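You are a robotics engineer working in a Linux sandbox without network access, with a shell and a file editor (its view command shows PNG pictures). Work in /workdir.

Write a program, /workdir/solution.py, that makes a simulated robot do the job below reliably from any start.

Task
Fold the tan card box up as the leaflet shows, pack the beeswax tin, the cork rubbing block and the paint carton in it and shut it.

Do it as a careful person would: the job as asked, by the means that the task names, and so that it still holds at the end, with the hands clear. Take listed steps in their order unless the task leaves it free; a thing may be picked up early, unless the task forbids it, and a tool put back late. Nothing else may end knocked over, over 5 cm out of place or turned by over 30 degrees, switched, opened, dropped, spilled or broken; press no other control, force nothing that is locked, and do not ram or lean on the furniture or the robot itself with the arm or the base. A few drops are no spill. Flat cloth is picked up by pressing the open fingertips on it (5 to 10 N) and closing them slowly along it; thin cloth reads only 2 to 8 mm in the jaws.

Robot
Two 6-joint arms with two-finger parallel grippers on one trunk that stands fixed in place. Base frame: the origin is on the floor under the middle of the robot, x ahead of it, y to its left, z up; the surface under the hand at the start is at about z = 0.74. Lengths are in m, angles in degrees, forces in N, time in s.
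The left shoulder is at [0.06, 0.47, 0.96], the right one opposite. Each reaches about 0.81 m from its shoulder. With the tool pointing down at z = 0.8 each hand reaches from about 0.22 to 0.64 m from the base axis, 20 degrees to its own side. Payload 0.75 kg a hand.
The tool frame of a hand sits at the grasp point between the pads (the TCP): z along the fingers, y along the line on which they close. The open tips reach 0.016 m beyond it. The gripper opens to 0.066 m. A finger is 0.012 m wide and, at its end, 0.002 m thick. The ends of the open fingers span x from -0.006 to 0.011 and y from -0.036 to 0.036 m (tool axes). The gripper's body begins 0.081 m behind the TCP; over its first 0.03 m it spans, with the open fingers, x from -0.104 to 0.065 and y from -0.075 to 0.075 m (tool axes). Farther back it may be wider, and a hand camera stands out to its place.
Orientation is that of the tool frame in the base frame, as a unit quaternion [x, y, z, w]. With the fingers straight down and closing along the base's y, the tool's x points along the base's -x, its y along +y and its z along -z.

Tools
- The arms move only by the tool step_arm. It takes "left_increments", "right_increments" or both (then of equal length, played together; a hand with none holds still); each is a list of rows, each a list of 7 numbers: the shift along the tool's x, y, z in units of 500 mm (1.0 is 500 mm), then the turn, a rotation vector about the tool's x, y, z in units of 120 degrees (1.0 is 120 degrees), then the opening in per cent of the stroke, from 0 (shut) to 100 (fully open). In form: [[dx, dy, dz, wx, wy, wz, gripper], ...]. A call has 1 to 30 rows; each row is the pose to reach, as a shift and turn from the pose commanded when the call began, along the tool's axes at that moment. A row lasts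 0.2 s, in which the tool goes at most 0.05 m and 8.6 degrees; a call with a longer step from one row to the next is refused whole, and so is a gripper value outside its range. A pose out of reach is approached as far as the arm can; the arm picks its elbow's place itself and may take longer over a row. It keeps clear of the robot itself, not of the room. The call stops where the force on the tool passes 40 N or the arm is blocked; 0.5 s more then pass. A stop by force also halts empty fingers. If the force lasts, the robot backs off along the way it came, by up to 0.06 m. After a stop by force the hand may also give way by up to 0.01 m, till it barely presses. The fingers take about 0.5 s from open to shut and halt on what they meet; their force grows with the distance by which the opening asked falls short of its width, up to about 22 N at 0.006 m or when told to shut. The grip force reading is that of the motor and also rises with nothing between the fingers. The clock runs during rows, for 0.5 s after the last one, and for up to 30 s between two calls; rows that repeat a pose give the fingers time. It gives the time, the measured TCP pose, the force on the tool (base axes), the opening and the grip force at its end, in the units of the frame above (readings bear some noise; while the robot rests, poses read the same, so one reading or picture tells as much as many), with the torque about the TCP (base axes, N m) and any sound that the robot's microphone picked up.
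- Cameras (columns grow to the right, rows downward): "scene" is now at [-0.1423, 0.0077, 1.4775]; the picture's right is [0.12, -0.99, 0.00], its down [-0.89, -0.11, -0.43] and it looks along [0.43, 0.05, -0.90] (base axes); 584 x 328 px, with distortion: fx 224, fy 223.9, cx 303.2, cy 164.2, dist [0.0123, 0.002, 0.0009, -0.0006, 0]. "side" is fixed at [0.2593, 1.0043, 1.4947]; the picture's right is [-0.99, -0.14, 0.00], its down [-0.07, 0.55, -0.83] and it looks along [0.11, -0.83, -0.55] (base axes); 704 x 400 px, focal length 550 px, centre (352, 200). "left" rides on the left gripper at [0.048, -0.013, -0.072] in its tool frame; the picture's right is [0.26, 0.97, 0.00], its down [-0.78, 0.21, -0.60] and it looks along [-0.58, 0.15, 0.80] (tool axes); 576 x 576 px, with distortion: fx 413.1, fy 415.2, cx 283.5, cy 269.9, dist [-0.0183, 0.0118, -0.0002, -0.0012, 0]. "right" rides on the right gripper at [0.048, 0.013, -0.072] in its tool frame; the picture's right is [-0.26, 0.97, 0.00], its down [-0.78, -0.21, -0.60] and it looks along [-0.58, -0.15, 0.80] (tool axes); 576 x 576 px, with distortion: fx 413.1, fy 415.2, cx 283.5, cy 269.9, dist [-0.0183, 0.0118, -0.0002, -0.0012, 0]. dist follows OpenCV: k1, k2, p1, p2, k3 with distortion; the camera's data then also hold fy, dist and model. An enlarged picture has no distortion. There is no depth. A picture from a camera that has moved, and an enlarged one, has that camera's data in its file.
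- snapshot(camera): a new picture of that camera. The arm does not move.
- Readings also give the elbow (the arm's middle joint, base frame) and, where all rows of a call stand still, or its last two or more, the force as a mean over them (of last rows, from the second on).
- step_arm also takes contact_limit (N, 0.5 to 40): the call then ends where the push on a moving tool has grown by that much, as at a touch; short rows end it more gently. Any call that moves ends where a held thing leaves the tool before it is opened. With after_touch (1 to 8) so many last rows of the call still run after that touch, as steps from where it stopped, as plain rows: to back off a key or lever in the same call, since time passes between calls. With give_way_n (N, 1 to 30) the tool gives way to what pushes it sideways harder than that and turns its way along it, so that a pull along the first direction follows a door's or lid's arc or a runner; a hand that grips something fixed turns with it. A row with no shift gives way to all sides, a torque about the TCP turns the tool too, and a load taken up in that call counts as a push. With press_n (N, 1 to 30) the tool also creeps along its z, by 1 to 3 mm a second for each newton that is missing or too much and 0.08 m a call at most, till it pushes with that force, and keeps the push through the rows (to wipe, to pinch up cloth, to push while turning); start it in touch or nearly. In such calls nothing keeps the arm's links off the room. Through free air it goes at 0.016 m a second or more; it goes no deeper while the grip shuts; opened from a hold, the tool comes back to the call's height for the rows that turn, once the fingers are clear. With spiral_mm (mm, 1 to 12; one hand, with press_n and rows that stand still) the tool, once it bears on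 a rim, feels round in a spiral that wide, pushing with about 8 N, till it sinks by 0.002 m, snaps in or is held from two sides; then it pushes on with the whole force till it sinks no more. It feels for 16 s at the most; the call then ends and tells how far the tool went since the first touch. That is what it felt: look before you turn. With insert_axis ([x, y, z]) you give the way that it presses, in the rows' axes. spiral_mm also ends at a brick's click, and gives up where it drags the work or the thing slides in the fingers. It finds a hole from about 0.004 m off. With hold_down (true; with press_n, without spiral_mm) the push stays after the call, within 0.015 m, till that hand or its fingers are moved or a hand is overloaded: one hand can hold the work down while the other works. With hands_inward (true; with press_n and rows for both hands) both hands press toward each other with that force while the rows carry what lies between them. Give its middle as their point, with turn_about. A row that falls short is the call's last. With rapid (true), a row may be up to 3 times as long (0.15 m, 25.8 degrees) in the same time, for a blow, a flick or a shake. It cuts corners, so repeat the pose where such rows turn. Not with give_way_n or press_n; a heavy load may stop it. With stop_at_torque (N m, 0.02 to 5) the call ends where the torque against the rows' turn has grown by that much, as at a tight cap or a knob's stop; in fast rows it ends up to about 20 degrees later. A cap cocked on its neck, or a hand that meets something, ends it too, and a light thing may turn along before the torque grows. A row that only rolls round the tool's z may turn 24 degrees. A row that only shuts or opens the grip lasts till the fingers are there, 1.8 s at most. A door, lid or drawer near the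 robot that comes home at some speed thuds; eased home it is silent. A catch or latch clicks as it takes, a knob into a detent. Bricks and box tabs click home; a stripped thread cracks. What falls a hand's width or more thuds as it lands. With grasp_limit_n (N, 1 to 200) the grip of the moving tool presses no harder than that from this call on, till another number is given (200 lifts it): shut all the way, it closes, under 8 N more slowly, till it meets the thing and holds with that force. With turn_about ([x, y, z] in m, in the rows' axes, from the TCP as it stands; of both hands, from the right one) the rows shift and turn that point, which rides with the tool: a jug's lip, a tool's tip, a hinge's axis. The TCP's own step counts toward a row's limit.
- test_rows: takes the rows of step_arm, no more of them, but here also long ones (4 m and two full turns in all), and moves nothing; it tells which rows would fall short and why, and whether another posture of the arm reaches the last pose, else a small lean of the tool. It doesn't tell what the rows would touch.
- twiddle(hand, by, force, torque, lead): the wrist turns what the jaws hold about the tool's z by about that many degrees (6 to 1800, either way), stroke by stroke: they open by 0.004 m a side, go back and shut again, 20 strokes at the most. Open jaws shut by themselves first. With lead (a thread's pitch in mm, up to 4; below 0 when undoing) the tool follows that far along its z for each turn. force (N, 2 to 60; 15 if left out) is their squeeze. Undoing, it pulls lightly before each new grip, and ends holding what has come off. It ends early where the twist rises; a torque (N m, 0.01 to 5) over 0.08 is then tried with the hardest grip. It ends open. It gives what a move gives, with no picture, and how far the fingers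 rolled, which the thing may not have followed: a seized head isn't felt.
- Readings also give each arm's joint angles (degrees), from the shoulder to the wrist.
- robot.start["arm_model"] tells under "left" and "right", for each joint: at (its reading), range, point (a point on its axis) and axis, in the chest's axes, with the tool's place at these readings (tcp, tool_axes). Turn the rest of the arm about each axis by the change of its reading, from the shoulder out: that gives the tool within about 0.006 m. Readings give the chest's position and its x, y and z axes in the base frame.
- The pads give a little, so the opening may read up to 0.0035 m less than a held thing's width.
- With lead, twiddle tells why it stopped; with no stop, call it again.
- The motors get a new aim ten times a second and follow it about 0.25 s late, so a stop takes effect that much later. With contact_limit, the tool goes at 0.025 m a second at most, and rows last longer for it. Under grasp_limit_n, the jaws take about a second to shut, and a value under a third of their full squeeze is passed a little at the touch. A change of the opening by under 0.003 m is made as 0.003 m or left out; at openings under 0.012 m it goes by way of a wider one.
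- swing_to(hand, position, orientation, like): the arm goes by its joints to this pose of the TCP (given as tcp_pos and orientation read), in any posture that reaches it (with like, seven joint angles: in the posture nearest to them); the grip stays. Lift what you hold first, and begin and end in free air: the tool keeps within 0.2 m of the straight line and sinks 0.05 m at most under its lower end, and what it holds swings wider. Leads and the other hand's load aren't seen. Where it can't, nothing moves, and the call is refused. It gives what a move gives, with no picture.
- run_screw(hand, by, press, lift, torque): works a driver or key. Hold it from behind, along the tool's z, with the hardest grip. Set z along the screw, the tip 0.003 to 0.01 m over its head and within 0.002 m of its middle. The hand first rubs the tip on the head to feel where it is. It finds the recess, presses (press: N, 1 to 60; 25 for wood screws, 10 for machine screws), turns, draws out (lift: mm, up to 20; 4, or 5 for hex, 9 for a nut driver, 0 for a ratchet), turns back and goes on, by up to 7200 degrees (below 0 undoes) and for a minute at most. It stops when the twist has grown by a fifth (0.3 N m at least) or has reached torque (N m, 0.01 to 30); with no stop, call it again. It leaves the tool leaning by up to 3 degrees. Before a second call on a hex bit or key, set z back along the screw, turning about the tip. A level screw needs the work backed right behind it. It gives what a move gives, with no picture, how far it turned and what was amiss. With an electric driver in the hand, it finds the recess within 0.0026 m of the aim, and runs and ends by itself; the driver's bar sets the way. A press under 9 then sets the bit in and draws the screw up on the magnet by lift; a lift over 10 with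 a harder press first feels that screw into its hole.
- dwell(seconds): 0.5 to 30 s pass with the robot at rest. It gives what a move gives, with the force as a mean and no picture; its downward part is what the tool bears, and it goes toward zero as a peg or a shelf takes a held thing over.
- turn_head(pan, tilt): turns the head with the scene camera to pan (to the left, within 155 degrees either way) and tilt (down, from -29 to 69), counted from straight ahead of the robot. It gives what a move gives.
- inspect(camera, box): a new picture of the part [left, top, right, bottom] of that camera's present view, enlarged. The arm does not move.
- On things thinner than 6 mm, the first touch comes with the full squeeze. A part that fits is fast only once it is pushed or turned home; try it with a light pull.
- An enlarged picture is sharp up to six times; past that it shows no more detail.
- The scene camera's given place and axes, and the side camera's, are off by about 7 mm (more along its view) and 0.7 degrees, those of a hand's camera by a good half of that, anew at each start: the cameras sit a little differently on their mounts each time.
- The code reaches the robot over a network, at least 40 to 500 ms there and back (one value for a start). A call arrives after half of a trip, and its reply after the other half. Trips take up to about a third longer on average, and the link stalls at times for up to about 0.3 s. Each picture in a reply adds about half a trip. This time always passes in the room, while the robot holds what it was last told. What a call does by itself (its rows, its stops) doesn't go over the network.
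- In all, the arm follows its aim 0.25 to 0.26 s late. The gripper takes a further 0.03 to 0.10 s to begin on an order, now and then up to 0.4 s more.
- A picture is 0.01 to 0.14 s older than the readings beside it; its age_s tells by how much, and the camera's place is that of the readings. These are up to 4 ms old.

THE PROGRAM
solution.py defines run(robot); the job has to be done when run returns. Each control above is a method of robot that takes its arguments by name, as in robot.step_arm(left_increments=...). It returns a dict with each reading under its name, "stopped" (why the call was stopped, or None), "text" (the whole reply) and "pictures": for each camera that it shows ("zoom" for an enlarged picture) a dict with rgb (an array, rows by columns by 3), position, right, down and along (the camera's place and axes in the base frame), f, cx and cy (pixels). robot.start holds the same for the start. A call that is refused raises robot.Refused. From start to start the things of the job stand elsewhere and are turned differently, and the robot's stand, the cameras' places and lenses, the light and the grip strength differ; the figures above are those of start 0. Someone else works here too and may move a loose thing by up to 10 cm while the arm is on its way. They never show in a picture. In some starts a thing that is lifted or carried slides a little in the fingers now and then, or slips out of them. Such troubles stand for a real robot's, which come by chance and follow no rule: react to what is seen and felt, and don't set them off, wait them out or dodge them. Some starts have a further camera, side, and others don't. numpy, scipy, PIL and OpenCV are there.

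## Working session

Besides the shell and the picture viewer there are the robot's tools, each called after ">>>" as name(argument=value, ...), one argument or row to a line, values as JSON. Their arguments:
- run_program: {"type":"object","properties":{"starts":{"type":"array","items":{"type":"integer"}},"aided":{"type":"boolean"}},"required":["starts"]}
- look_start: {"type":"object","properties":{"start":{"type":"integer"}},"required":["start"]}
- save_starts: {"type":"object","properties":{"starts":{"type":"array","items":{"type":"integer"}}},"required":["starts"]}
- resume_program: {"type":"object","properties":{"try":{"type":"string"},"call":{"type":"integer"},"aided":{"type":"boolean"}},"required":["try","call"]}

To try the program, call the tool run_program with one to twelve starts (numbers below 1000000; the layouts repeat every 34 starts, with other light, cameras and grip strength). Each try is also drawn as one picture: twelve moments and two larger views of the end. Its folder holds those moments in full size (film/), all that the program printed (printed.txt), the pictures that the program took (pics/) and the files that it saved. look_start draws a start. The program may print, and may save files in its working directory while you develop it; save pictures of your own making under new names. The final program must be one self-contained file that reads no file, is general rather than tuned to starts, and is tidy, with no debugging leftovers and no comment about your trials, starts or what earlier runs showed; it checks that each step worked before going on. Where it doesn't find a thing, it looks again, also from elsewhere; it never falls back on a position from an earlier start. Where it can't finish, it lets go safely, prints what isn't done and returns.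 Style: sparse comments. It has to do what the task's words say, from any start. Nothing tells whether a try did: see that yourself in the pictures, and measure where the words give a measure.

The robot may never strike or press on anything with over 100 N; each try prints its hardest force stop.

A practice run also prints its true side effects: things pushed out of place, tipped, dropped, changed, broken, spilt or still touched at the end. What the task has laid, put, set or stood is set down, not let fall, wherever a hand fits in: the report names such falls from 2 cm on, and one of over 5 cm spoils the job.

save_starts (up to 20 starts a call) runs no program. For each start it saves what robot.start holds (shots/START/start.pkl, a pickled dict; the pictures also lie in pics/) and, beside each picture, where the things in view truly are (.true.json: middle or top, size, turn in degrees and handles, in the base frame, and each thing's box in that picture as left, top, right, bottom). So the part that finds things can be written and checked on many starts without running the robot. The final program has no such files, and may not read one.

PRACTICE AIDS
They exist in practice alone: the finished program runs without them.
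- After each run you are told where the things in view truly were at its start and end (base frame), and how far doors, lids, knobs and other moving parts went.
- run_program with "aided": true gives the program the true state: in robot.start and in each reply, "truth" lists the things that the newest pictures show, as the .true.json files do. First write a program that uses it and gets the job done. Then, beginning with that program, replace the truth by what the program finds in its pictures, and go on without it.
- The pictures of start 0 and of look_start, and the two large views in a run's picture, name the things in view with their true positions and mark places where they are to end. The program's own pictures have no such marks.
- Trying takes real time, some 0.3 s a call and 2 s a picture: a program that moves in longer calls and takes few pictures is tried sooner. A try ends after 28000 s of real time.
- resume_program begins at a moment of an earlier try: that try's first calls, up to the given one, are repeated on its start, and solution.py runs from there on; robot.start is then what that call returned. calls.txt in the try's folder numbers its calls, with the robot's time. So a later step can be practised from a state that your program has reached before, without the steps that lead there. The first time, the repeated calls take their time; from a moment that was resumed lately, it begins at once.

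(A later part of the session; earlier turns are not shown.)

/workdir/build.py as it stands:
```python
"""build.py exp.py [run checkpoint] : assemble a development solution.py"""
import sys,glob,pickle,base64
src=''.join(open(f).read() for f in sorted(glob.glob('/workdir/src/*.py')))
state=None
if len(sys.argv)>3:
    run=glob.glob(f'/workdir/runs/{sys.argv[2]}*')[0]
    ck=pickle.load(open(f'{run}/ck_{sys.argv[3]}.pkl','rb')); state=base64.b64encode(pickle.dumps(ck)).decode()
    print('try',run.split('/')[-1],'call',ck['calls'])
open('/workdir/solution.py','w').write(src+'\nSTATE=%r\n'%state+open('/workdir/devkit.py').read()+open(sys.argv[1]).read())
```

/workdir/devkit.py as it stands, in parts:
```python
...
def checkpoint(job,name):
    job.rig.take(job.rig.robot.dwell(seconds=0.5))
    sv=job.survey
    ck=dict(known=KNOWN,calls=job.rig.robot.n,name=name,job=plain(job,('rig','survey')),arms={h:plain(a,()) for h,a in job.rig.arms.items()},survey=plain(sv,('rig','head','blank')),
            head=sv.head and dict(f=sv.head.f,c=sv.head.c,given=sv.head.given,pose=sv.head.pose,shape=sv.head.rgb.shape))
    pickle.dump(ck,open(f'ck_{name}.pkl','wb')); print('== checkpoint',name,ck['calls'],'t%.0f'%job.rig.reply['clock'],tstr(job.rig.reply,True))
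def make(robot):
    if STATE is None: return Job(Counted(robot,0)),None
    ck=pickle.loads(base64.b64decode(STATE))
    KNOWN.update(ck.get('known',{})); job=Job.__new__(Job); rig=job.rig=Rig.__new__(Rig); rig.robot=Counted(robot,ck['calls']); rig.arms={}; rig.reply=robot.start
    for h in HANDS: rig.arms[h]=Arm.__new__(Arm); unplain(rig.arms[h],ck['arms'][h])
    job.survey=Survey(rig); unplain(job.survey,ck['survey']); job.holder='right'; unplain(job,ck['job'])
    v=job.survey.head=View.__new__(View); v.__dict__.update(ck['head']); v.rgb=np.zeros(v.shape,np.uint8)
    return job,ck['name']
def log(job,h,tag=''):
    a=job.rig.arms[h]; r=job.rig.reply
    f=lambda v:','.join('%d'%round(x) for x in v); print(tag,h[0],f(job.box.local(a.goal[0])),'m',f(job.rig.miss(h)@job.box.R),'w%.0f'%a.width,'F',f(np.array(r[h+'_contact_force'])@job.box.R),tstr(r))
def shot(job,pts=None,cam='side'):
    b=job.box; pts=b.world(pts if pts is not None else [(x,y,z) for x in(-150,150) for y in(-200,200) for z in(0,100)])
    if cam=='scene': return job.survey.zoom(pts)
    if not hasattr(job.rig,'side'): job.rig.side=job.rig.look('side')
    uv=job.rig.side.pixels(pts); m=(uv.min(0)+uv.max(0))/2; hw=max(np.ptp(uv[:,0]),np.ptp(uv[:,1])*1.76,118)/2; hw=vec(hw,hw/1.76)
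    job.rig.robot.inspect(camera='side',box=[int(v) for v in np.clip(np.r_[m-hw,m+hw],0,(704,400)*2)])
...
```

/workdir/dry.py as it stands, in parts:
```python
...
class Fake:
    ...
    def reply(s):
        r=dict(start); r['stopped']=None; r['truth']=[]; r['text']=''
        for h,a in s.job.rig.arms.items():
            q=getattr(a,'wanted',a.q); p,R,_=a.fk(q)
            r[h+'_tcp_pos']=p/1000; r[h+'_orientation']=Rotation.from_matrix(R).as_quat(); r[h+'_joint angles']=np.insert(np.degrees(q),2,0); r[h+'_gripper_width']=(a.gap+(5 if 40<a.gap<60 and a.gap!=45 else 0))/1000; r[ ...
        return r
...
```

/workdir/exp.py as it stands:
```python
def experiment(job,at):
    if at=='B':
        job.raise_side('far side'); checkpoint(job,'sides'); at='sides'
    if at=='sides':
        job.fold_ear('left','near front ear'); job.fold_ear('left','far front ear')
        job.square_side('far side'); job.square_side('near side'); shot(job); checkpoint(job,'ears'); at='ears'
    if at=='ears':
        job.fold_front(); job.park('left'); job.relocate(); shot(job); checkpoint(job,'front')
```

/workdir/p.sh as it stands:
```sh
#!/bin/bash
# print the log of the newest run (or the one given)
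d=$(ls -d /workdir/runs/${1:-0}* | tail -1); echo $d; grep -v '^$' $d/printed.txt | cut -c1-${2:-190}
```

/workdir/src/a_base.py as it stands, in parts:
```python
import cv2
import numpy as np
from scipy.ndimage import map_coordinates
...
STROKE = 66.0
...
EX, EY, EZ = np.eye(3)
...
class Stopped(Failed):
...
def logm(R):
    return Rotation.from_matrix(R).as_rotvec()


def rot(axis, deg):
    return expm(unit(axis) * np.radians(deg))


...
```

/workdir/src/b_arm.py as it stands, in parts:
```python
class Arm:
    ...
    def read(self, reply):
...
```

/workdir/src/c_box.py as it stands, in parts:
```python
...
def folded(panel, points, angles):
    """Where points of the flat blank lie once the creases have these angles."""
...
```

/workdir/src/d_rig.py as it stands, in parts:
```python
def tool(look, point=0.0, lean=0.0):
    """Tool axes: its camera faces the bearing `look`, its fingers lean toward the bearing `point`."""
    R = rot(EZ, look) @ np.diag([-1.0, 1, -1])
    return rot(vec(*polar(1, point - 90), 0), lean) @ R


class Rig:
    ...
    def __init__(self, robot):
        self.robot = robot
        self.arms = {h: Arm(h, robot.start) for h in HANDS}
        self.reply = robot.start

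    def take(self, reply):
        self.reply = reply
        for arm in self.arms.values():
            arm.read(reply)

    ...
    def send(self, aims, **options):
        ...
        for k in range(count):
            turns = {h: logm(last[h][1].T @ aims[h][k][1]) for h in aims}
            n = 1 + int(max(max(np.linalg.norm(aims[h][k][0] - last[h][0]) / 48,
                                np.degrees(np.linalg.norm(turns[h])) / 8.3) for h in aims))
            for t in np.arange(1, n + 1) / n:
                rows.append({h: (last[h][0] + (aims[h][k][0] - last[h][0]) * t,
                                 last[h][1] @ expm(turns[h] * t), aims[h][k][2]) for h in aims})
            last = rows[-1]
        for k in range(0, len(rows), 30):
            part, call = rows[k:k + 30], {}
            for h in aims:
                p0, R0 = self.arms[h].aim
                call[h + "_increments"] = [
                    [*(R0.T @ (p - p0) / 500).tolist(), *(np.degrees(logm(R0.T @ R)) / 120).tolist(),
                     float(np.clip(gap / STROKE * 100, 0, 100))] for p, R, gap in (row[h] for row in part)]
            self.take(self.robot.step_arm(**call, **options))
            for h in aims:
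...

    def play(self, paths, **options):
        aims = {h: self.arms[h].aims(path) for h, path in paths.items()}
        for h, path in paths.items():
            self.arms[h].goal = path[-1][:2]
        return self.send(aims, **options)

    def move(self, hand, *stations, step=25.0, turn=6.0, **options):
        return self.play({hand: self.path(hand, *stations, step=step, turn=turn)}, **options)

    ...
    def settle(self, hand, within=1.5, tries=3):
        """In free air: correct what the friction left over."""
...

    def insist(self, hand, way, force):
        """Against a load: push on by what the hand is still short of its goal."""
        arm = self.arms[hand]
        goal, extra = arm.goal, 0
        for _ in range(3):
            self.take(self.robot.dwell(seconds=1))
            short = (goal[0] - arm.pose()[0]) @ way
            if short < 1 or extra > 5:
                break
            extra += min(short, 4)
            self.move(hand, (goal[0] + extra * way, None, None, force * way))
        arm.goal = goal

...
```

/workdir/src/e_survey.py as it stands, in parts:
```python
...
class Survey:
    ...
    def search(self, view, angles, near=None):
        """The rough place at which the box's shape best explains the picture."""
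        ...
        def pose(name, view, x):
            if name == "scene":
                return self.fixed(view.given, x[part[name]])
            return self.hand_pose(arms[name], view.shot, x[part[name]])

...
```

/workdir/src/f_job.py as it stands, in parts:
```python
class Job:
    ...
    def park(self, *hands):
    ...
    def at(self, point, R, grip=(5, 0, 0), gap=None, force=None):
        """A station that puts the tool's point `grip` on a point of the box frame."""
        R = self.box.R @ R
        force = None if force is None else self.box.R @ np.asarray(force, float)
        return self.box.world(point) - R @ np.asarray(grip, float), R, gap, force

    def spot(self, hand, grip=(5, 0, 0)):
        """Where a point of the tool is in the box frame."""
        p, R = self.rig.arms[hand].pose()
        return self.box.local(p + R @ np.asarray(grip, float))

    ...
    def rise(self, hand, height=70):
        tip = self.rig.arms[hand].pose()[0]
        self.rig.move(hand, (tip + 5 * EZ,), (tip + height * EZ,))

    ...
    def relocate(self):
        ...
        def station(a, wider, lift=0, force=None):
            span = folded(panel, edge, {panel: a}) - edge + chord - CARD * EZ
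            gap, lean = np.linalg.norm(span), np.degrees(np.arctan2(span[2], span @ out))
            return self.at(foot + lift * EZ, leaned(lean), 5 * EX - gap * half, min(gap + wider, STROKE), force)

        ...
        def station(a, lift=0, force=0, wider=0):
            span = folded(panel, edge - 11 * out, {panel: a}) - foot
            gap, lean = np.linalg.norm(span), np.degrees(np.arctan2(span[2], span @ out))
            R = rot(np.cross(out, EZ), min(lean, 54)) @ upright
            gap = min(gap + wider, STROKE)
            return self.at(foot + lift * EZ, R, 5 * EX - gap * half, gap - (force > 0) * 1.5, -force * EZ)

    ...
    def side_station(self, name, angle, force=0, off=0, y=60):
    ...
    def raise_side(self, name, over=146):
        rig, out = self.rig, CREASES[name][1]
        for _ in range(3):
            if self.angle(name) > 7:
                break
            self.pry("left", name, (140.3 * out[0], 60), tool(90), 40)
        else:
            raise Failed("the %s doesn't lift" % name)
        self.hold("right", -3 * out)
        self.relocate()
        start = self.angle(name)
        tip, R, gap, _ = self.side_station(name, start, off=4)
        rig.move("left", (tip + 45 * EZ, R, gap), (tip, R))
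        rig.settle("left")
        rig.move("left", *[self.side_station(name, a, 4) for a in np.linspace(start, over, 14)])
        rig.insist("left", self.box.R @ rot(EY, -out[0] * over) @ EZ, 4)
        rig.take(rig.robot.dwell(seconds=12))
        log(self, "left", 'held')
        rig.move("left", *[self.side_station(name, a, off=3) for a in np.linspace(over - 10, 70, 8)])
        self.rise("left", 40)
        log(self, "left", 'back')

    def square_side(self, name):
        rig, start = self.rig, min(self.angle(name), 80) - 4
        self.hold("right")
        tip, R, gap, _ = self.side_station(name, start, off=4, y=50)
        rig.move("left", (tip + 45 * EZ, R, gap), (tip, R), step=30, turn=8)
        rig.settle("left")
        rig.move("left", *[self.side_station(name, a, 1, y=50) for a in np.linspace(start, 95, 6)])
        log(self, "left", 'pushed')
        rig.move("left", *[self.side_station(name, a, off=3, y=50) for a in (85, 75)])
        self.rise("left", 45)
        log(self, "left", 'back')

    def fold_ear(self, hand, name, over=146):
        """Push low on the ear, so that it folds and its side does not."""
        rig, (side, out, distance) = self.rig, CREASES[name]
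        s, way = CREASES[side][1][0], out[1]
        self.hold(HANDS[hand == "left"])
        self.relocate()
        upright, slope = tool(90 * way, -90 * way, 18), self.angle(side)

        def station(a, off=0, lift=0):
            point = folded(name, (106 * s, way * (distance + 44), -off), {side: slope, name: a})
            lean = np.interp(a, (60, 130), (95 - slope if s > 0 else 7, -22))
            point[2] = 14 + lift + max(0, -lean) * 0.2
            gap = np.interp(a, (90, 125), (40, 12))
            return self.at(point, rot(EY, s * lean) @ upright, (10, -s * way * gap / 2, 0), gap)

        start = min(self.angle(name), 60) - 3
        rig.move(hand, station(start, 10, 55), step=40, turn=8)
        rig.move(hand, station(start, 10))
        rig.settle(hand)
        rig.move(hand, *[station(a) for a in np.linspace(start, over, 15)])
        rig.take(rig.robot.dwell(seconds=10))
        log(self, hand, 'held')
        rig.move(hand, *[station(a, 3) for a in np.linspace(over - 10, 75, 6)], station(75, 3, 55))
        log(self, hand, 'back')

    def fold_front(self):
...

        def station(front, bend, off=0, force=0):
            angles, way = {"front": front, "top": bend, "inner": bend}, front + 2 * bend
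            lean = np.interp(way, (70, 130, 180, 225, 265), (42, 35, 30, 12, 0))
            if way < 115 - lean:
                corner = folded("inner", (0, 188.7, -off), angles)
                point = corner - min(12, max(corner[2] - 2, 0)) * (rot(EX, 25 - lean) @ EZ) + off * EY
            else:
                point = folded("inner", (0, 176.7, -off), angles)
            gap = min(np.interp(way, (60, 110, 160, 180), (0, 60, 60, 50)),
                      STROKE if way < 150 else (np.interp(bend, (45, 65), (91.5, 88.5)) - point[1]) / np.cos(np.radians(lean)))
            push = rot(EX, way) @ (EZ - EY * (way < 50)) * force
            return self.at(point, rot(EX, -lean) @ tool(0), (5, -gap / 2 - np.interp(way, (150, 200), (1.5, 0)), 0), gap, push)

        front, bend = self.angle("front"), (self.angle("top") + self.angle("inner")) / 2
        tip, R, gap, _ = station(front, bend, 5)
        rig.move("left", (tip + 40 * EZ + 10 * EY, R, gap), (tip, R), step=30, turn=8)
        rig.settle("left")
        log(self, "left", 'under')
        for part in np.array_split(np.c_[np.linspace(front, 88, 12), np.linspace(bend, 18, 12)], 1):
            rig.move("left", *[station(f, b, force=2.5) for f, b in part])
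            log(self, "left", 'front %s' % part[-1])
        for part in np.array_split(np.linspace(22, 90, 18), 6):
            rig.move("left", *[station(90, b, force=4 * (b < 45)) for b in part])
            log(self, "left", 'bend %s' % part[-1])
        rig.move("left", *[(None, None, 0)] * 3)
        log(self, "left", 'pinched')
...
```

```bash
cd /workdir && python3 - <<'E'
import pickle,numpy as np
np.set_printoptions(precision=1,suppress=True,linewidth=200)
R=pickle.load(open('runs/042_start7/rec.pkl','rb'))
L=[r for r in R if r['h']=='left']
for k,r in enumerate(L):
    if 30<=k<46: print(k,r['tip'],'aim-q',np.degrees(r['aim']-r['q']),'want-q',np.degrees(r['want']-r['q']),'bias',np.degrees(r['bias']),r['w'][:3])
E
ls runs/042_start7/film runs/042_start7/pics; sed -n '160,186p' runs/042_start7/calls.txt | cut -c1-120
```

```text
30 [311.4  97.2 752. ] aim-q [ 0.4  0.2  0.2  0.  -0.3  0.7] want-q [ 0.2 -0.  -0.4 -0.5  0.4  0.9] bias [ 0.   0.3  0.3  0.3 -0.4 -0.4] [-3.4  3.9  2. ]
31 [340.7 147.9 803.7] aim-q [ 0.2 -1.2 -0.5 -0.5  0.4  0.7] want-q [-0.  -0.2 -0.5 -0.7  0.7  0.9] bias [ 0.   0.3  0.3  0.3 -0.4 -0.4] [-0.9  1.2 -5.6]
32 [463.5 171.4 805.6] aim-q [-0.3  0.9 -1.  -0.6  0.6  0.1] want-q [-0.2  0.  -1.  -0.8  0.8  0.6] bias [ 0.   0.3  0.3  0.3 -0.4 -0.4] [-10.5   6.1   1.7]
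33 [466.1 170.8 750.8] aim-q [-0.3  0.5  0.6 -0.4 -0.   0.3] want-q [-0.1 -0.3 -0.2 -0.9  0.6  0.8] bias [ 0.   0.3  0.3  0.3 -0.4 -0.4] [ 3.9 -1.7  4.1]
34 [466.2 172.5 751.3] aim-q [-0.1 -1.8  0.2 -0.7 -0.3  0.6] want-q [ 0.2 -0.4  0.  -1.  -0.   0.9] bias [-0.1  0.3  0.3  0.3 -0.4 -0.4] [-4.2  0.8 -4.3]
35 [466.7 172.1 752.1] aim-q [ 0.1 -2.   0.5 -0.9 -0.5  0.7] want-q [ 0.2 -0.4  0.2 -1.  -0.2  0.9] bias [-0.1  0.1  0.3  0.2 -0.4 -0.2] [ 0.9 -0.7 -4.4]
36 [467.8 171.9 753.1] aim-q [ 0.2 -2.   0.9 -0.7 -0.4  0.7] want-q [ 0.1 -0.2  0.1 -0.6  0.2  0.6] bias [-0.1 -0.1  0.3  0.  -0.4 -0.1] [11.8 -6.  -5.6]
37 [436.4  97.5 753.1] aim-q [ 0.1  0.6 -0.2 -1.1  0.1  1. ] want-q [ 0.1  0.  -0.1 -1.3  0.3  1.2] bias [-0.1 -0.1  0.3  0.  -0.4 -0.1] [-7.1  7.9  3.7]
38 [404.3 149.7 806.2] aim-q [ 0.1 -1.4 -0.7 -1.1  0.3  1.3] want-q [ 0.3  0.2 -0.7 -0.9  0.6  1.3] bias [-0.1 -0.1  0.3  0.  -0.4 -0.1] [-1.9  1.3 -6.3]
39 [453.   91.6 795.2] aim-q [ 0.5  2.1 -0.   0.1  0.  -0.1] want-q [ 0.4  1.5 -0.8 -0.   0.7  0.1] bias [-0.1 -0.1  0.3  0.  -0.4 -0.1] [-6.4  9.8 12.5]
40 [455.6  90.8 794.4] aim-q [ 0.8  1.6  0.3  0.1 -0.  -0.3] want-q [ 0.5  0.9  0.3  0.   0.2 -0.2] bias [ 0.1  0.1  0.3  0.  -0.4 -0.1] [-8.9 12.9  9.1]
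41 [455.9  91.  794.3] aim-q [ 1.   1.7  1.2  0.1  0.1 -0.3] want-q [ 0.5  0.8  0.4 -0.   0.2 -0.1] bias [ 0.3  0.3  0.3  0.  -0.2 -0.2] [ 3.4  2.8 12.3]
42 [455.8  91.2 794.1] aim-q [ 1.1  1.9  1.2  0.2  0.2 -0.1] want-q [0.5 0.8 0.3 0.1 0.2 0.2] bias [ 0.5  0.4  0.5  0.  -0.1 -0.2] [ 5.1  3.4 14.4]
43 [438.2  90.7 798.6] aim-q [ 1.2 -0.2  1.1  0.1 -0.4  0. ] want-q [ 0.5  1.1  0.1 -0.1 -0.1  0.2] bias [ 0.5  0.4  0.5  0.  -0.1 -0.2] [13.6 -2.8  6.9]
44 [440.6  88.1 778.8] aim-q [-0.2  0.6 -0.4 -0.5  0.1  0.2] want-q [-0.5 -0.5 -0.5 -0.4  0.1  0.2] bias [ 0.5  0.4  0.5  0.  -0.1 -0.2] [-14.    9.8   1.8]
45 [436.5  86.1 819.5] aim-q [ 0.1 -1.9  0.  -0.3 -0.1  0.2] want-q [-0.4 -0.5 -0.  -0.2 -0.1  0.3] bias [ 0.5  0.4  0.5  0.  -0.1 -0.2] [-1.9  1.5 -5.3]
runs/042_start7/film:
00_186s.png
01_198s.png
02_209s.png
03_222s.png
04_234s.png
05_247s.png
06_285s.png
07_308s.png
08_325s.png
09_343s.png
10_362s.png
11_375s.png

runs/042_start7/pics:
137_zoom.json
137_zoom.png
152_zoom.json
152_zoom.png
153_zoom.json
153_zoom.png
165_zoom.json
165_zoom.png
170_zoom.json
170_zoom.png
185_zoom.json
185_zoom.png
195_zoom.json
195_zoom.png
222_side.json
222_side.png
223_zoom.json
223_zoom.png
226_zoom.json
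226_zoom.png
240_zoom.json
240_zoom.png
244_zoom.json
244_zoom.png
160 291.5 s step_arm
161 292.3 s step_arm
162 293.1 s step_arm
163 297.3 s step_arm
164 307.9 s dwell
165 310.4 s step_arm
166 311.2 s step_arm
167 312.8 s step_arm
168 313.6 s step_arm
169 314.4 s step_arm
170 315.3 s step_arm
171 317.1 s step_arm
172 318.1 s step_arm
173 319.3 s step_arm
174 320.2 s step_arm
175 322.2 s step_arm
176 323.0 s step_arm
177 323.9 s step_arm
178 324.8 s step_arm
179 326.6 s step_arm
180 327.6 s step_arm
181 328.9 s step_arm
182 329.0 s snapshot
183 329.2 s inspect
184 330.4 s dwell
185 331.7 s step_arm
186 331.8 s inspect
```

```bash
cd /workdir && python3 - <<'E'
p='src/d_rig.py'; s=open(p).read()
old=s[s.index("        for k in range(0, len(rows), 30):"):s.index("    def play(")]
new='''        while rows:
            part, call = rows[:30], {}
            for h in aims:
                p0, R0 = self.arms[h].aim
                call[h + "_increments"] = [
                    [*(R0.T @ (p - p0) / 500).tolist(), *(np.degrees(logm(R0.T @ R)) / 120).tolist(),
                     float(np.clip(gap / STROKE * 100, 0, 100))] for p, R, gap in (row[h] for row in part)]
            self.take(self.robot.step_arm(**call, **options))
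            stop = self.reply["stopped"]
            for h in aims:
                self.arms[h].aim = self.arms[h].reading if stop else part[-1][h][:2]
                self.arms[h].gap = part[-1][h][2]
            if stop and "left the tool" in stop and not self.carrying:
                rows = rows[max(int(re.search(r"\\d+", stop).group()) - 2, 0):]
                print('   (slipped off)')
            elif stop:
                for h in aims:
                    self.arms[h].goal = self.arms[h].pose()
                if "contact_limit" in options:
                    return False
                raise Stopped(stop[:90])
            else:
                rows = rows[30:]
        return True

'''
s=s.replace(old,new)
s=s.replace("        self.reply = robot.start\n","        self.reply = robot.start\n        self.carrying = False\n")
s=s.replace('''    def insist(''','''    def descend(self, hand, station, height, aside=(0, 0, 0)):
        """Come to rest over a station, then go down to it."""
        tip, R, gap, _ = station
        self.move(hand, (tip + height * EZ + aside, R, gap), step=40, turn=8)
        self.move(hand, (tip + 0.3 * (height * EZ + aside),), step=20)
        self.move(hand, (tip,), step=10)
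        self.settle(hand)

    def insist(''')
open(p,'w').write(s)
p='src/a_base.py'; s=open(p).read(); s=s.replace("import cv2\n","import re\n\nimport cv2\n"); open(p,'w').write(s)
p='src/f_job.py'; s=open(p).read()
s=s.replace('''        tip, R, gap, _ = self.side_station(name, start, off=4)
        rig.move("left", (tip + 45 * EZ, R, gap), (tip, R))
        rig.settle("left")
''','''        rig.descend("left", self.side_station(name, start, off=4), 45)
''')
s=s.replace('''        tip, R, gap, _ = self.side_station(name, start, off=4, y=50)
        rig.move("left", (tip + 45 * EZ, R, gap), (tip, R), step=30, turn=8)
        rig.settle("left")
''','''        rig.descend("left", self.side_station(name, start, off=6, y=50), 45)
''')
s=s.replace('''        rig.move(hand, station(start, 10, 55), step=40, turn=8)
        rig.move(hand, station(start, 10))
        rig.settle(hand)
''','''        rig.descend(hand, station(start, 10), 55)
''')
s=s.replace('''        tip, R, gap, _ = station(front, bend, 5)
        rig.move("left", (tip + 40 * EZ + 10 * EY, R, gap), (tip, R), step=30, turn=8)
        rig.settle("left")
''','''        rig.descend("left", station(front, bend, 5), 40, 10 * EY)
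''')
open(p,'w').write(s)
p='devkit.py'; s=open(p).read()
s=s.replace("rig.arms={}; rig.reply=robot.start","rig.arms={}; rig.reply=robot.start; rig.carrying=False")
open(p,'w').write(s)
E
python3 build.py exp.py 042 ears && python3 dry.py 7
```

```text
try 042_start7 call 184
dry ok, 12 lines
```

>>> resume_program(
  try="042_start7",
  call=184,
  aided=true,
)

```text
start 7: the program ran to its end; ended at 388 s after 38 calls; force stops 0; side effects: kit is still touched; picture: runs/043_start7/film.png
truly, at the start (base frame, m): tan card box middle [0.382, -0.002, 0.741], turned -179.0 degrees; beeswax tin middle [0.594, -0.267, 0.75], turned 9.0 degrees; tan card box inside top [0.382, -0.004, 0.743], turned -179.0 degrees; cork rubbing block middle [0.614, -0.112, 0.75], turned 108.0 degrees; paint carton middle [0.589, 0.057, 0.75], turned -151.0 degrees; tan card box front wall middle [0.38, 0.109, 0.741], turned to -0.0 degrees (shut 90.0, open 0.0); tan card box wall top middle [0.38, 0.137, 0.741], turned to -0.0 degrees (shut 90.0, open 0.0); tan card box right front ear middle [0.264, 0.108, 0.741], turned to -0.0 degrees (shut 90.0, open 0.0); tan card box right side middle [0.266, -0.005, 0.741], turned to 0.0 degrees (shut 90.0, open 0.0); tan card box inner wall middle [0.379, 0.164, 0.741], turned to -0.0 degrees (shut 90.0, open 0.0); tan card box left front ear middle [0.496, 0.112, 0.741], turned to -0.0 degrees (shut 90.0, open 0.0); tan card box left side middle [0.499, 0.0, 0.741], turned to 0.0 degrees (shut 90.0, open 0.0); tan card box back wall middle [0.385, -0.114, 0.741], turned to -0.0 degrees (shut 90.0, open 0.0); tan card box right lid wing middle [0.281, -0.225, 0.741], turned to 0.0 degrees (shut 90.0, open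 0.0); tan card box right back ear middle [0.269, -0.115, 0.741], turned to 0.0 degrees (shut 90.0, open 0.0); tan card box lid middle [0.387, -0.22, 0.741], turned to 0.0 degrees (shut 90.0, open 0.0)
truly, at the end (base frame, m): tan card box middle [0.373, 0.045, 0.741], turned -179.0 degrees; beeswax tin middle [0.594, -0.267, 0.75], turned 9.0 degrees; tan card box inside top [0.373, 0.043, 0.743], turned -179.0 degrees; cork rubbing block middle [0.614, -0.112, 0.75], turned 108.0 degrees; paint carton middle [0.589, 0.057, 0.75], turned -151.0 degrees; tan card box back wall middle [0.375, -0.066, 0.742], turned to 0.2 degrees (shut 90.0, open 0.0); tan card box right side middle [0.281, 0.044, 0.766], turned to 87.3 degrees (shut 90.0, open 0.0); tan card box left side middle [0.466, 0.046, 0.766], turned to 86.8 degrees (shut 90.0, open 0.0); tan card box left back ear middle [0.472, -0.064, 0.766], turned to -9.7 degrees (shut 90.0, open 0.0); tan card box right back ear middle [0.276, -0.066, 0.766], turned to -12.3 degrees (shut 90.0, open 0.0); tan card box right front ear middle [0.309, 0.129, 0.767], turned to 87.9 degrees (shut 90.0, open 0.0); tan card box left front ear middle [0.436, 0.131, 0.768], turned to 87.0 degrees (shut 90.0, open 0.0); tan card box front wall middle [0.372, 0.147, 0.761], turned to 51.5 degrees (shut 90.0, open 0.0); tan card box inner wall middle [0.372, 0.142, 0.803], turned to 30.9 degrees (shut 90.0, open 0.0); tan card box lid middle [0.376, -0.172, 0.742], turned to -0.2 degrees (shut 90.0, open 0.0); tan card box wall top middle [0.372, 0.161, 0.783], turned to 55.4 degrees (shut 90.0, open 0.0)
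truly, parts that move: tan card box front wall turns from 90 (shut) to 0 (open) degrees: -0 at the start, -0.2 to 90.6 on the way, 51.5 at the end; tan card box wall top turns from 90 (shut) to 0 (open) degrees: -0 at the start, -0.1 to 98.3 on the way, 55.4 at the end; tan card box right front ear turns from 90 (shut) to 0 (open) degrees: -0 at the start, -12.4 to 147.8 on the way, 87.9 at the end; tan card box right side turns from 90 (shut) to 0 (open) degrees: 0 at the start, 0 to 91.9 on the way, 87.3 at the end; tan card box inner wall turns from 90 (shut) to 0 (open) degrees: -0 at the start, -0 to 59.6 on the way, 30.9 at the end; tan card box left front ear turns from 90 (shut) to 0 (open) degrees: -0 at the start, -25.7 to 146.3 on the way, 87 at the end; tan card box left side turns from 90 (shut) to 0 (open) degrees: 0 at the start, 0 to 145.4 on the way, 86.8 at the end; tan card box back wall turns from 90 (shut) to 0 (open) degrees: -0 at the start, -0 to 0.2 on the way, 0.2 at the end
87 RS=87 LFE=87 RFE=88 LBE=-10 RBE=-12
up from 61 ff6 l 3,155,17 m 0,0,1 w58 F -8,18,25 box=372,49,742,1 WT=17 IW=24
    box=373,45,742,1 WT=4 IW=9
    box=373,45,741,1
under l 5,194,1 m -3,-4,1 w0 F -6,-2,4 
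front [88. 18.] l 5,94,68 m 1,2,-1 w60 F -7,7,4 LS=86 LFE=90 RFE=90 FW=90 WT=12 IW=16
bend 30.0 l 5,74,62 m 1,6,-5 w44 F -8,12,4 LFE=91 RFE=91 FW=91 WT=35 IW=25
bend 42.0 l 5,70,47 m 2,3,-2 w49 F -8,9,7 LS=87 LFE=93 RFE=92 WT=61 IW=24
bend 54.0 l 5,69,36 m 3,0,2 w46 F -8,7,6 LS=88 RS=88 LFE=94 RFE=93 WT=77 IW=23
bend 66.0 l 5,71,27 m 4,0,4 w36 F -7,7,5 LS=90 RS=90 LFE=93 RFE=92 FW=90 WT=97 IW=25
bend 78.0 l 5,77,20 m 4,-2,6 w25 F -8,9,9 LFE=92 FW=91 WT=98 IW=48
bend 90.0 l 5,83,16 m 4,-6,8 w19 F -7,7,8 LFE=90 RFE=90 FW=90 IW=59
pinched l 5,83,16 m 4,-6,8 w19 F -3,4,10 IW=60
open l 5,83,16 m 3,-4,4 w30 F 4,-6,6 FW=89 WT=97 IW=58
    LS=87 RS=87 LFE=87 RFE=88 FW=52 WT=55 IW=31
== checkpoint front 222 t388 box=373,45,741,1 LS=87 RS=87 LFE=87 RFE=88 LBE=-10 RBE=-12 FW=52 WT=55 IW=31
```

```bash
cd /workdir && ./p.sh
```

```text
/workdir/runs/043_start7
    box=372,47,741,1 LS=87 RS=87 LFE=87 RFE=88 LBE=-10 RBE=-12
up from 61 ff6 l 3,155,17 m 0,0,1 w58 F -8,18,25 box=372,49,742,1 WT=17 IW=24
    box=373,45,742,1 WT=4 IW=9
    box=373,45,741,1
under l 5,194,1 m -3,-4,1 w0 F -6,-2,4 
front [88. 18.] l 5,94,68 m 1,2,-1 w60 F -7,7,4 LS=86 LFE=90 RFE=90 FW=90 WT=12 IW=16
bend 30.0 l 5,74,62 m 1,6,-5 w44 F -8,12,4 LFE=91 RFE=91 FW=91 WT=35 IW=25
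bend 42.0 l 5,70,47 m 2,3,-2 w49 F -8,9,7 LS=87 LFE=93 RFE=92 WT=61 IW=24
bend 54.0 l 5,69,36 m 3,0,2 w46 F -8,7,6 LS=88 RS=88 LFE=94 RFE=93 WT=77 IW=23
bend 66.0 l 5,71,27 m 4,0,4 w36 F -7,7,5 LS=90 RS=90 LFE=93 RFE=92 FW=90 WT=97 IW=25
bend 78.0 l 5,77,20 m 4,-2,6 w25 F -8,9,9 LFE=92 FW=91 WT=98 IW=48
bend 90.0 l 5,83,16 m 4,-6,8 w19 F -7,7,8 LFE=90 RFE=90 FW=90 IW=59
pinched l 5,83,16 m 4,-6,8 w19 F -3,4,10 IW=60
open l 5,83,16 m 3,-4,4 w30 F 4,-6,6 FW=89 WT=97 IW=58
    LS=87 RS=87 LFE=87 RFE=88 FW=52 WT=55 IW=31
== checkpoint front 222 t388 box=373,45,741,1 LS=87 RS=87 LFE=87 RFE=88 LBE=-10 RBE=-12 FW=52 WT=55 IW=31
```

```bash
cd /workdir && python3 - <<'E'
p='src/f_job.py'; s=open(p).read()
old=s[s.index("        def station(front, bend, off=0, force=0):"):]
new='''        def station(front, top, inner, off=0, force=0):
            angles, way = {"front": front, "top": top, "inner": inner}, front + top + inner
            lean = np.interp(way, (70, 130, 180, 220, 245), (42, 35, 30, 10, -8))
            if way < 115 - lean:
                corner = folded("inner", (0, 188.7, -off), angles)
                point = corner - min(12, max(corner[2] - 2, 0)) * (rot(EX, 25 - lean) @ EZ) + off * EY
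            else:
                point = folded("inner", (0, np.interp(way, (150, 220), (176.7, 181)), -off), angles)
            gap = np.interp(way, (60, 110, 150), (0, 60, 60))
            if way > 150:
                gap = min(gap, (np.interp(way, (180, 220), (92, 89)) - point[1]) / np.cos(np.radians(lean)))
            push = rot(EX, way) @ (EZ - EY * (way < 50)) * force
            tip = 5 * EX - (gap / 2 + np.interp(way, (150, 200), (1.5, 0))) * EY
            return self.at(point, rot(EX, -lean) @ tool(0), tip, gap, push)

        start = [self.angle(name) for name in ("front", "top", "inner")]
        rig.descend("left", station(*start, 5), 40, 10 * EY)
        rig.move("left", *[station(*a, force=2.5) for a in np.linspace(start, (88, 14, 16), 12)])
        log(self, "left", 'front')
        rig.move("left", *[station(*a, force=4) for a in np.linspace((90, 20, 18), (90, 97, 24), 10)])
        log(self, "left", 'top')
        rig.move("left", *[station(*a, force=3) for a in np.linspace((90, 97, 30), (90, 97, 58), 6)])
        log(self, "left", 'inner')
        checkpoint(self, 'pinch')
        self.lock_front()

    def lock_front(self):
        rig, arm = self.rig, self.rig.arms["left"]
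        R, z = rot(EX, 8) @ tool(0), self.spot("left")[2]
        for gap in (20, 14, 8, 0):
            rig.move("left", *[self.at((0, 89 - max(gap, 10) / 2, z + 1), R, gap=gap, force=2 * EZ + 3 * EY)] * 3)
            log(self, "left", 'pinch %d g%.0f' % (gap, arm.grip))
        rig.take(rig.robot.dwell(seconds=2))
        log(self, "left", 'pinched')
        shot(self, [(x, y, z) for x in (-90, 90) for y in (40, 100) for z in (0, 60)], 'scene')
        rig.move("left", *[(None, None, 30)] * 2)
        log(self, "left", 'open')
        self.rise("left", 80)
'''
s=s.replace(old,new)
open(p,'w').write(s)
E
python3 build.py exp.py 042 ears && python3 dry.py 7
```

```text
try 042_start7 call 184
dry ok, 12 lines
```

>>> resume_program(
  try="042_start7",
  call=184,
  aided=true,
)

```text
start 7: the program ran to its end; ended at 389 s after 39 calls; force stops 0; side effects: kit is still touched; picture: runs/044_start7/film.png
truly, at the start (base frame, m): tan card box middle [0.382, -0.002, 0.741], turned -179.0 degrees; beeswax tin middle [0.594, -0.267, 0.75], turned 9.0 degrees; tan card box inside top [0.382, -0.004, 0.743], turned -179.0 degrees; cork rubbing block middle [0.614, -0.112, 0.75], turned 108.0 degrees; paint carton middle [0.589, 0.057, 0.75], turned -151.0 degrees; tan card box front wall middle [0.38, 0.109, 0.741], turned to -0.0 degrees (shut 90.0, open 0.0); tan card box wall top middle [0.38, 0.137, 0.741], turned to -0.0 degrees (shut 90.0, open 0.0); tan card box right front ear middle [0.264, 0.108, 0.741], turned to -0.0 degrees (shut 90.0, open 0.0); tan card box right side middle [0.266, -0.005, 0.741], turned to 0.0 degrees (shut 90.0, open 0.0); tan card box inner wall middle [0.379, 0.164, 0.741], turned to -0.0 degrees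 (shut 90.0, open 0.0); tan card box left front ear middle [0.496, 0.112, 0.741], turned to -0.0 degrees (shut 90.0, open 0.0); tan card box left side middle [0.499, 0.0, 0.741], turned to 0.0 degrees (shut 90.0, open 0.0); tan card box back wall middle [0.385, -0.114, 0.741], turned to -0.0 degrees (shut 90.0, open 0.0); tan card box right lid wing middle [0.281, -0.225, 0.741], turned to 0.0 degrees (shut 90.0, open 0.0); tan card box right back ear middle [0.269, -0.115, 0.741], turned to 0.0 degrees (shut 90.0, open 0.0); tan card box lid middle [0.387, -0.22, 0.741], turned to 0.0 degrees (shut 90.0, open 0.0)
truly, at the end (base frame, m): tan card box middle [0.373, 0.047, 0.741], turned -179.0 degrees; beeswax tin middle [0.594, -0.267, 0.75], turned 9.0 degrees; tan card box inside top [0.373, 0.045, 0.743], turned -179.0 degrees; cork rubbing block middle [0.614, -0.112, 0.75], turned 108.0 degrees; paint carton middle [0.589, 0.057, 0.75], turned -151.0 degrees; tan card box back wall middle [0.375, -0.065, 0.741], turned to 0.1 degrees (shut 90.0, open 0.0); tan card box right side middle [0.28, 0.045, 0.766], turned to 87.3 degrees (shut 90.0, open 0.0); tan card box left side middle [0.466, 0.048, 0.766], turned to 86.8 degrees (shut 90.0, open 0.0); tan card box left back ear middle [0.472, -0.063, 0.766], turned to -9.7 degrees (shut 90.0, open 0.0); tan card box right back ear middle [0.276, -0.065, 0.766], turned to -12.3 degrees (shut 90.0, open 0.0); tan card box inner wall middle [0.372, 0.138, 0.792], turned to 63.8 degrees (shut 90.0, open 0.0); tan card box right front ear middle [0.309, 0.13, 0.767], turned to 87.9 degrees (shut 90.0, open 0.0); tan card box left front ear middle [0.436, 0.132, 0.768], turned to 87.0 degrees (shut 90.0, open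 0.0); tan card box front wall middle [0.372, 0.148, 0.761], turned to 52.0 degrees (shut 90.0, open 0.0); tan card box lid middle [0.376, -0.171, 0.742], turned to -0.1 degrees (shut 90.0, open 0.0); tan card box wall top middle [0.372, 0.162, 0.784], turned to 52.6 degrees (shut 90.0, open 0.0)
truly, parts that move: tan card box front wall turns from 90 (shut) to 0 (open) degrees: -0 at the start, -0.2 to 90.6 on the way, 52 at the end; tan card box wall top turns from 90 (shut) to 0 (open) degrees: -0 at the start, -0.1 to 98.2 on the way, 52.6 at the end; tan card box right front ear turns from 90 (shut) to 0 (open) degrees: -0 at the start, -0 to 92.1 on the way, 87.9 at the end; tan card box right side turns from 90 (shut) to 0 (open) degrees: 0 at the start, 0 to 90.3 on the way, 87.3 at the end; tan card box inner wall turns from 90 (shut) to 0 (open) degrees: -0 at the start, -0 to 111.4 on the way, 63.8 at the end; tan card box left front ear turns from 90 (shut) to 0 (open) degrees: -0 at the start, -0 to 93.2 on the way, 87 at the end; tan card box left side turns from 90 (shut) to 0 (open) degrees: 0 at the start, 0 to 90.5 on the way, 86.8 at the end; tan card box back wall turns from 90 (shut) to 0 (open) degrees: -0 at the start, -0 to 0.4 on the way, 0.1 at the end
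m 1,0,1 w57 F -7,18,24 box=372,49,742,1 WT=18 IW=22
    box=373,46,742,1 WT=5 IW=8
    box=373,46,741,1
front l 5,97,69 m 1,0,-1 w61 F -4,4,3 LFE=90 RFE=90 FW=90 WT=12 IW=14
top l 5,68,26 m 2,3,0 w45 F -8,7,6 LS=90 RS=90 LFE=93 RFE=92 FW=91 WT=98 IW=25
inner l 5,76,17 m 3,1,1 w28 F -7,6,6 LFE=92 RFE=91 FW=90 IW=57
== checkpoint pinch 210 t373 box=373,46,741,1 LS=90 RS=90 LFE=91 RFE=90 LBE=-10 RBE=-12 FW=90 WT=98 IW=57
pinch 20 g10 l 5,79,19 m 3,-1,1 w22 F 10,-14,-7 box=373,47,742,1 LS=89 RS=89 LFE=90 FW=89 WT=90 IW=72
pinch 14 g7 l 5,82,19 m 3,0,2 w15 F 8,-14,-7 box=373,47,741,1 LS=88 RS=88 WT=73 IW=99
pinch 8 g22 l 5,84,19 m 3,-1,2 w9 F 10,-14,-4 box=373,46,741,1 FW=90 WT=69 IW=111
pinch 0 g33 l 5,84,19 m 3,-1,3 w9 F 5,-7,3 
pinched l 5,84,19 m 3,0,3 w9 F 4,-6,4 box=373,47,741,1
open l 5,84,19 m 2,0,1 w30 F 2,-4,4 FW=88 WT=70 IW=94
    LS=87 RS=87 LFE=87 RFE=88 FW=52 WT=53 IW=64
== checkpoint front 223 t389 box=373,47,741,1 LS=87 RS=87 LFE=87 RFE=88 LBE=-10 RBE=-12 FW=52 WT=53 IW=64
```

```bash
cd /workdir && ./p.sh
```

```text
/workdir/runs/044_start7
    box=372,47,741,1 LS=87 RS=87 LFE=87 RFE=88 LBE=-10 RBE=-12
up from 60 ff5 l 3,155,17 m 1,0,1 w57 F -7,18,24 box=372,49,742,1 WT=18 IW=22
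    box=373,46,742,1 WT=5 IW=8
    box=373,46,741,1
front l 5,97,69 m 1,0,-1 w61 F -4,4,3 LFE=90 RFE=90 FW=90 WT=12 IW=14
top l 5,68,26 m 2,3,0 w45 F -8,7,6 LS=90 RS=90 LFE=93 RFE=92 FW=91 WT=98 IW=25
inner l 5,76,17 m 3,1,1 w28 F -7,6,6 LFE=92 RFE=91 FW=90 IW=57
== checkpoint pinch 210 t373 box=373,46,741,1 LS=90 RS=90 LFE=91 RFE=90 LBE=-10 RBE=-12 FW=90 WT=98 IW=57
pinch 20 g10 l 5,79,19 m 3,-1,1 w22 F 10,-14,-7 box=373,47,742,1 LS=89 RS=89 LFE=90 FW=89 WT=90 IW=72
pinch 14 g7 l 5,82,19 m 3,0,2 w15 F 8,-14,-7 box=373,47,741,1 LS=88 RS=88 WT=73 IW=99
pinch 8 g22 l 5,84,19 m 3,-1,2 w9 F 10,-14,-4 box=373,46,741,1 FW=90 WT=69 IW=111
pinch 0 g33 l 5,84,19 m 3,-1,3 w9 F 5,-7,3 
pinched l 5,84,19 m 3,0,3 w9 F 4,-6,4 box=373,47,741,1
open l 5,84,19 m 2,0,1 w30 F 2,-4,4 FW=88 WT=70 IW=94
    LS=87 RS=87 LFE=87 RFE=88 FW=52 WT=53 IW=64
== checkpoint front 223 t389 box=373,47,741,1 LS=87 RS=87 LFE=87 RFE=88 LBE=-10 RBE=-12 FW=52 WT=53 IW=64
```

```bash
cd /workdir && python3 - <<'E'
p='src/f_job.py'; s=open(p).read()
old=s[s.index("        for gap in (20, 14, 8, 0):"):s.index("        shot(self, [(x, y, z) for x in (-90, 90) for y in (40, 100)")]
new='''        for gap in (20, 14, 8):
            rig.move("left", *[self.at((0, 88.5 - max(gap, 10) / 2, z + 1), R, gap=gap, force=2 * EZ + 2 * EY)] * 3,
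                     grasp_limit_n=14)
            log(self, "left", 'pinch %d g%.0f' % (gap, arm.grip))
        for down in (1, 3, 5):
            rig.move("left", self.at((0, 83.5, z - down), R, force=-3 * down * EZ), grasp_limit_n=14)
            log(self, "left", 'down %d g%.0f' % (down, arm.grip))
            print([l for l in rig.reply['text'].splitlines() if ':' not in l or 'click' in l], [k for k in rig.reply if 'left' not in k and 'right' not in k])
'''
s=s.replace(old,new)
s=s.replace('''rig.move("left", *[(None, None, 30)] * 2)''','''rig.move("left", *[(None, None, 30)] * 2, grasp_limit_n=200)''')
open(p,'w').write(s)
E
cat > exp.py <<'E'
def experiment(job,at):
    job.lock_front(); job.park('left'); job.relocate(); shot(job); checkpoint(job,'front')
E
python3 build.py exp.py 044 pinch && python3 dry.py 7
```

```text
try 044_start7 call 210
dry ok, 11 lines
```

>>> resume_program(
  try="044_start7",
  call=210,
  aided=true,
)

```text
start 7: the program ran to its end; ended at 387 s after 14 calls; force stops 0; side effects: kit is still touched; picture: runs/045_start7/film.png
truly, at the start (base frame, m): tan card box middle [0.382, -0.002, 0.741], turned -179.0 degrees; beeswax tin middle [0.594, -0.267, 0.75], turned 9.0 degrees; tan card box inside top [0.382, -0.004, 0.743], turned -179.0 degrees; cork rubbing block middle [0.614, -0.112, 0.75], turned 108.0 degrees; paint carton middle [0.589, 0.057, 0.75], turned -151.0 degrees; tan card box front wall middle [0.38, 0.109, 0.741], turned to -0.0 degrees (shut 90.0, open 0.0); tan card box wall top middle [0.38, 0.137, 0.741], turned to -0.0 degrees (shut 90.0, open 0.0); tan card box right front ear middle [0.264, 0.108, 0.741], turned to -0.0 degrees (shut 90.0, open 0.0); tan card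 box right side middle [0.266, -0.005, 0.741], turned to 0.0 degrees (shut 90.0, open 0.0); tan card box inner wall middle [0.379, 0.164, 0.741], turned to -0.0 degrees (shut 90.0, open 0.0); tan card box left front ear middle [0.496, 0.112, 0.741], turned to -0.0 degrees (shut 90.0, open 0.0); tan card box left side middle [0.499, 0.0, 0.741], turned to 0.0 degrees (shut 90.0, open 0.0); tan card box back wall middle [0.385, -0.114, 0.741], turned to -0.0 degrees (shut 90.0, open 0.0); tan card box right lid wing middle [0.281, -0.225, 0.741], turned to 0.0 degrees (shut 90.0, open 0.0); tan card box right back ear middle [0.269, -0.115, 0.741], turned to 0.0 degrees (shut 90.0, open 0.0); tan card box lid middle [0.387, -0.22, 0.741], turned to 0.0 degrees (shut 90.0, open 0.0)
truly, at the end (base frame, m): tan card box middle [0.372, 0.048, 0.741], turned -179.0 degrees; beeswax tin middle [0.594, -0.267, 0.75], turned 9.0 degrees; tan card box inside top [0.372, 0.046, 0.743], turned -179.0 degrees; cork rubbing block middle [0.614, -0.112, 0.75], turned 108.0 degrees; paint carton middle [0.589, 0.057, 0.75], turned -151.0 degrees; tan card box back wall middle [0.374, -0.063, 0.742], turned to 0.2 degrees (shut 90.0, open 0.0); tan card box right side middle [0.279, 0.046, 0.766], turned to 87.3 degrees (shut 90.0, open 0.0); tan card box left side middle [0.464, 0.05, 0.766], turned to 86.8 degrees (shut 90.0, open 0.0); tan card box left back ear middle [0.472, -0.06, 0.766], turned to -9.7 degrees (shut 90.0, open 0.0); tan card box right back ear middle [0.276, -0.064, 0.766], turned to -12.3 degrees (shut 90.0, open 0.0); tan card box right front ear middle [0.306, 0.131, 0.767], turned to 87.9 degrees (shut 90.0, open 0.0); tan card box left front ear middle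 [0.433, 0.134, 0.768], turned to 87.0 degrees (shut 90.0, open 0.0); tan card box front wall middle [0.369, 0.15, 0.761], turned to 51.0 degrees (shut 90.0, open 0.0); tan card box inner wall middle [0.369, 0.144, 0.801], turned to 35.9 degrees (shut 90.0, open 0.0); tan card box lid middle [0.377, -0.169, 0.742], turned to -0.2 degrees (shut 90.0, open 0.0); tan card box wall top middle [0.369, 0.164, 0.783], turned to 55.5 degrees (shut 90.0, open 0.0)
truly, parts that move: tan card box front wall turns from 90 (shut) to 0 (open) degrees: -0 at the start, -0.2 to 90.6 on the way, 51 at the end; tan card box wall top turns from 90 (shut) to 0 (open) degrees: -0 at the start, -0.1 to 98.2 on the way, 55.5 at the end; tan card box right front ear turns from 90 (shut) to 0 (open) degrees: -0 at the start, -0 to 92.1 on the way, 87.9 at the end; tan card box right side turns from 90 (shut) to 0 (open) degrees: 0 at the start, 0 to 90.3 on the way, 87.3 at the end; tan card box inner wall turns from 90 (shut) to 0 (open) degrees: -0 at the start, -0 to 65.9 on the way, 35.9 at the end; tan card box left front ear turns from 90 (shut) to 0 (open) degrees: -0 at the start, -0 to 93.2 on the way, 87 at the end; tan card box left side turns from 90 (shut) to 0 (open) degrees: 0 at the start, 0 to 90.5 on the way, 86.8 at the end; tan card box back wall turns from 90 (shut) to 0 (open) degrees: -0 at the start, -0 to 0.9 on the way, 0.2 at the end
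pinch 20 g12 l 5,79,19 m 2,-1,0 w24 F 12,-15,-8 box=373,47,742,1 LS=90 RS=90 LFE=90 RFE=90 LBE=-10 RBE=-12 FW=89 WT=96 IW=62
pinch 14 g13 l 5,82,19 m 2,-4,0 w23 F 8,-14,-8 box=373,47,742,1 TILT1 IW=63 BW=1
pinch 8 g12 l 5,84,19 m 0,-5,1 w23 F 10,-20,-7 box=372,48,743,1 TILT1 IW=64
down 1 g12 l 5,84,17 m 1,-4,2 w23 F 3,-8,4 box=372,48,742,1 BW=0
[] ['stopped', 'text', 'clock', 'chest position', 'chest axes', 'head pan, tilt', 'truth', 'pictures']
down 3 g12 l 5,84,15 m 1,-4,4 w23 F -2,-2,12 box=372,48,741,1 WT=95
[] ['stopped', 'text', 'clock', 'chest position', 'chest axes', 'head pan, tilt', 'truth', 'pictures']
down 5 g12 l 5,84,13 m 1,-5,5 w23 F 2,-7,20 WT=94 IW=66
[] ['stopped', 'text', 'clock', 'chest position', 'chest axes', 'head pan, tilt', 'truth', 'pictures']
open l 5,84,13 m 0,-3,-1 w31 F -5,0,2 WT=96 IW=64
    LS=87 RS=87 LFE=87 RFE=88 FW=51 WT=56 IW=36
== checkpoint front 224 t387 box=372,48,741,1 LS=87 RS=87 LFE=87 RFE=88 LBE=-10 RBE=-12 FW=51 WT=56 IW=36
```

```bash
cd /workdir && ./p.sh 0 300
```

```text
/workdir/runs/045_start7
pinch 20 g12 l 5,79,19 m 2,-1,0 w24 F 12,-15,-8 box=373,47,742,1 LS=90 RS=90 LFE=90 RFE=90 LBE=-10 RBE=-12 FW=89 WT=96 IW=62
pinch 14 g13 l 5,82,19 m 2,-4,0 w23 F 8,-14,-8 box=373,47,742,1 TILT1 IW=63 BW=1
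pinch 8 g12 l 5,84,19 m 0,-5,1 w23 F 10,-20,-7 box=372,48,743,1 TILT1 IW=64
down 1 g12 l 5,84,17 m 1,-4,2 w23 F 3,-8,4 box=372,48,742,1 BW=0
[] ['stopped', 'text', 'clock', 'chest position', 'chest axes', 'head pan, tilt', 'truth', 'pictures']
down 3 g12 l 5,84,15 m 1,-4,4 w23 F -2,-2,12 box=372,48,741,1 WT=95
[] ['stopped', 'text', 'clock', 'chest position', 'chest axes', 'head pan, tilt', 'truth', 'pictures']
down 5 g12 l 5,84,13 m 1,-5,5 w23 F 2,-7,20 WT=94 IW=66
[] ['stopped', 'text', 'clock', 'chest position', 'chest axes', 'head pan, tilt', 'truth', 'pictures']
open l 5,84,13 m 0,-3,-1 w31 F -5,0,2 WT=96 IW=64
    LS=87 RS=87 LFE=87 RFE=88 FW=51 WT=56 IW=36
== checkpoint front 224 t387 box=372,48,741,1 LS=87 RS=87 LFE=87 RFE=88 LBE=-10 RBE=-12 FW=51 WT=56 IW=36
```

```bash
cd /workdir && python3 - <<'E'
p='src/f_job.py'; s=open(p).read()
old=s[s.index("        R, z = rot(EX, 8) @ tool(0), self.spot"):s.index("        shot(self, [(x, y, z) for x in (-90, 90) for y in (40, 100)")]
new='''        R, z = rot(EX, 8) @ tool(0), 13
        rig.move("left", self.at((0, 74, z - 1), R, gap=31, force=-3 * EZ))
        log(self, "left", 'low')
        for gap in (20, 14):
            rig.move("left", *[self.at((0, 88.5 - gap / 2, z), R, gap=gap, force=2 * EY)] * 3)
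            log(self, "left", 'pinch %d g%.0f' % (gap, arm.grip))
        for down in (1, 3, 5):
            rig.move("left", *[self.at((0, 83.5, z - down), R, gap=7, force=-4 * down * EZ)] * 2)
            log(self, "left", 'down %d g%.0f' % (down, arm.grip))
            print([l for l in rig.reply['text'].splitlines() if ':' not in l or 'click' in l], [k for k in rig.reply if 'left' not in k and 'right' not in k][7:])
'''
s=s.replace(old,new)
open(p,'w').write(s)
E
python3 build.py exp.py 044 pinch && python3 dry.py 7
```

```text
try 044_start7 call 210
dry ok, 11 lines
```

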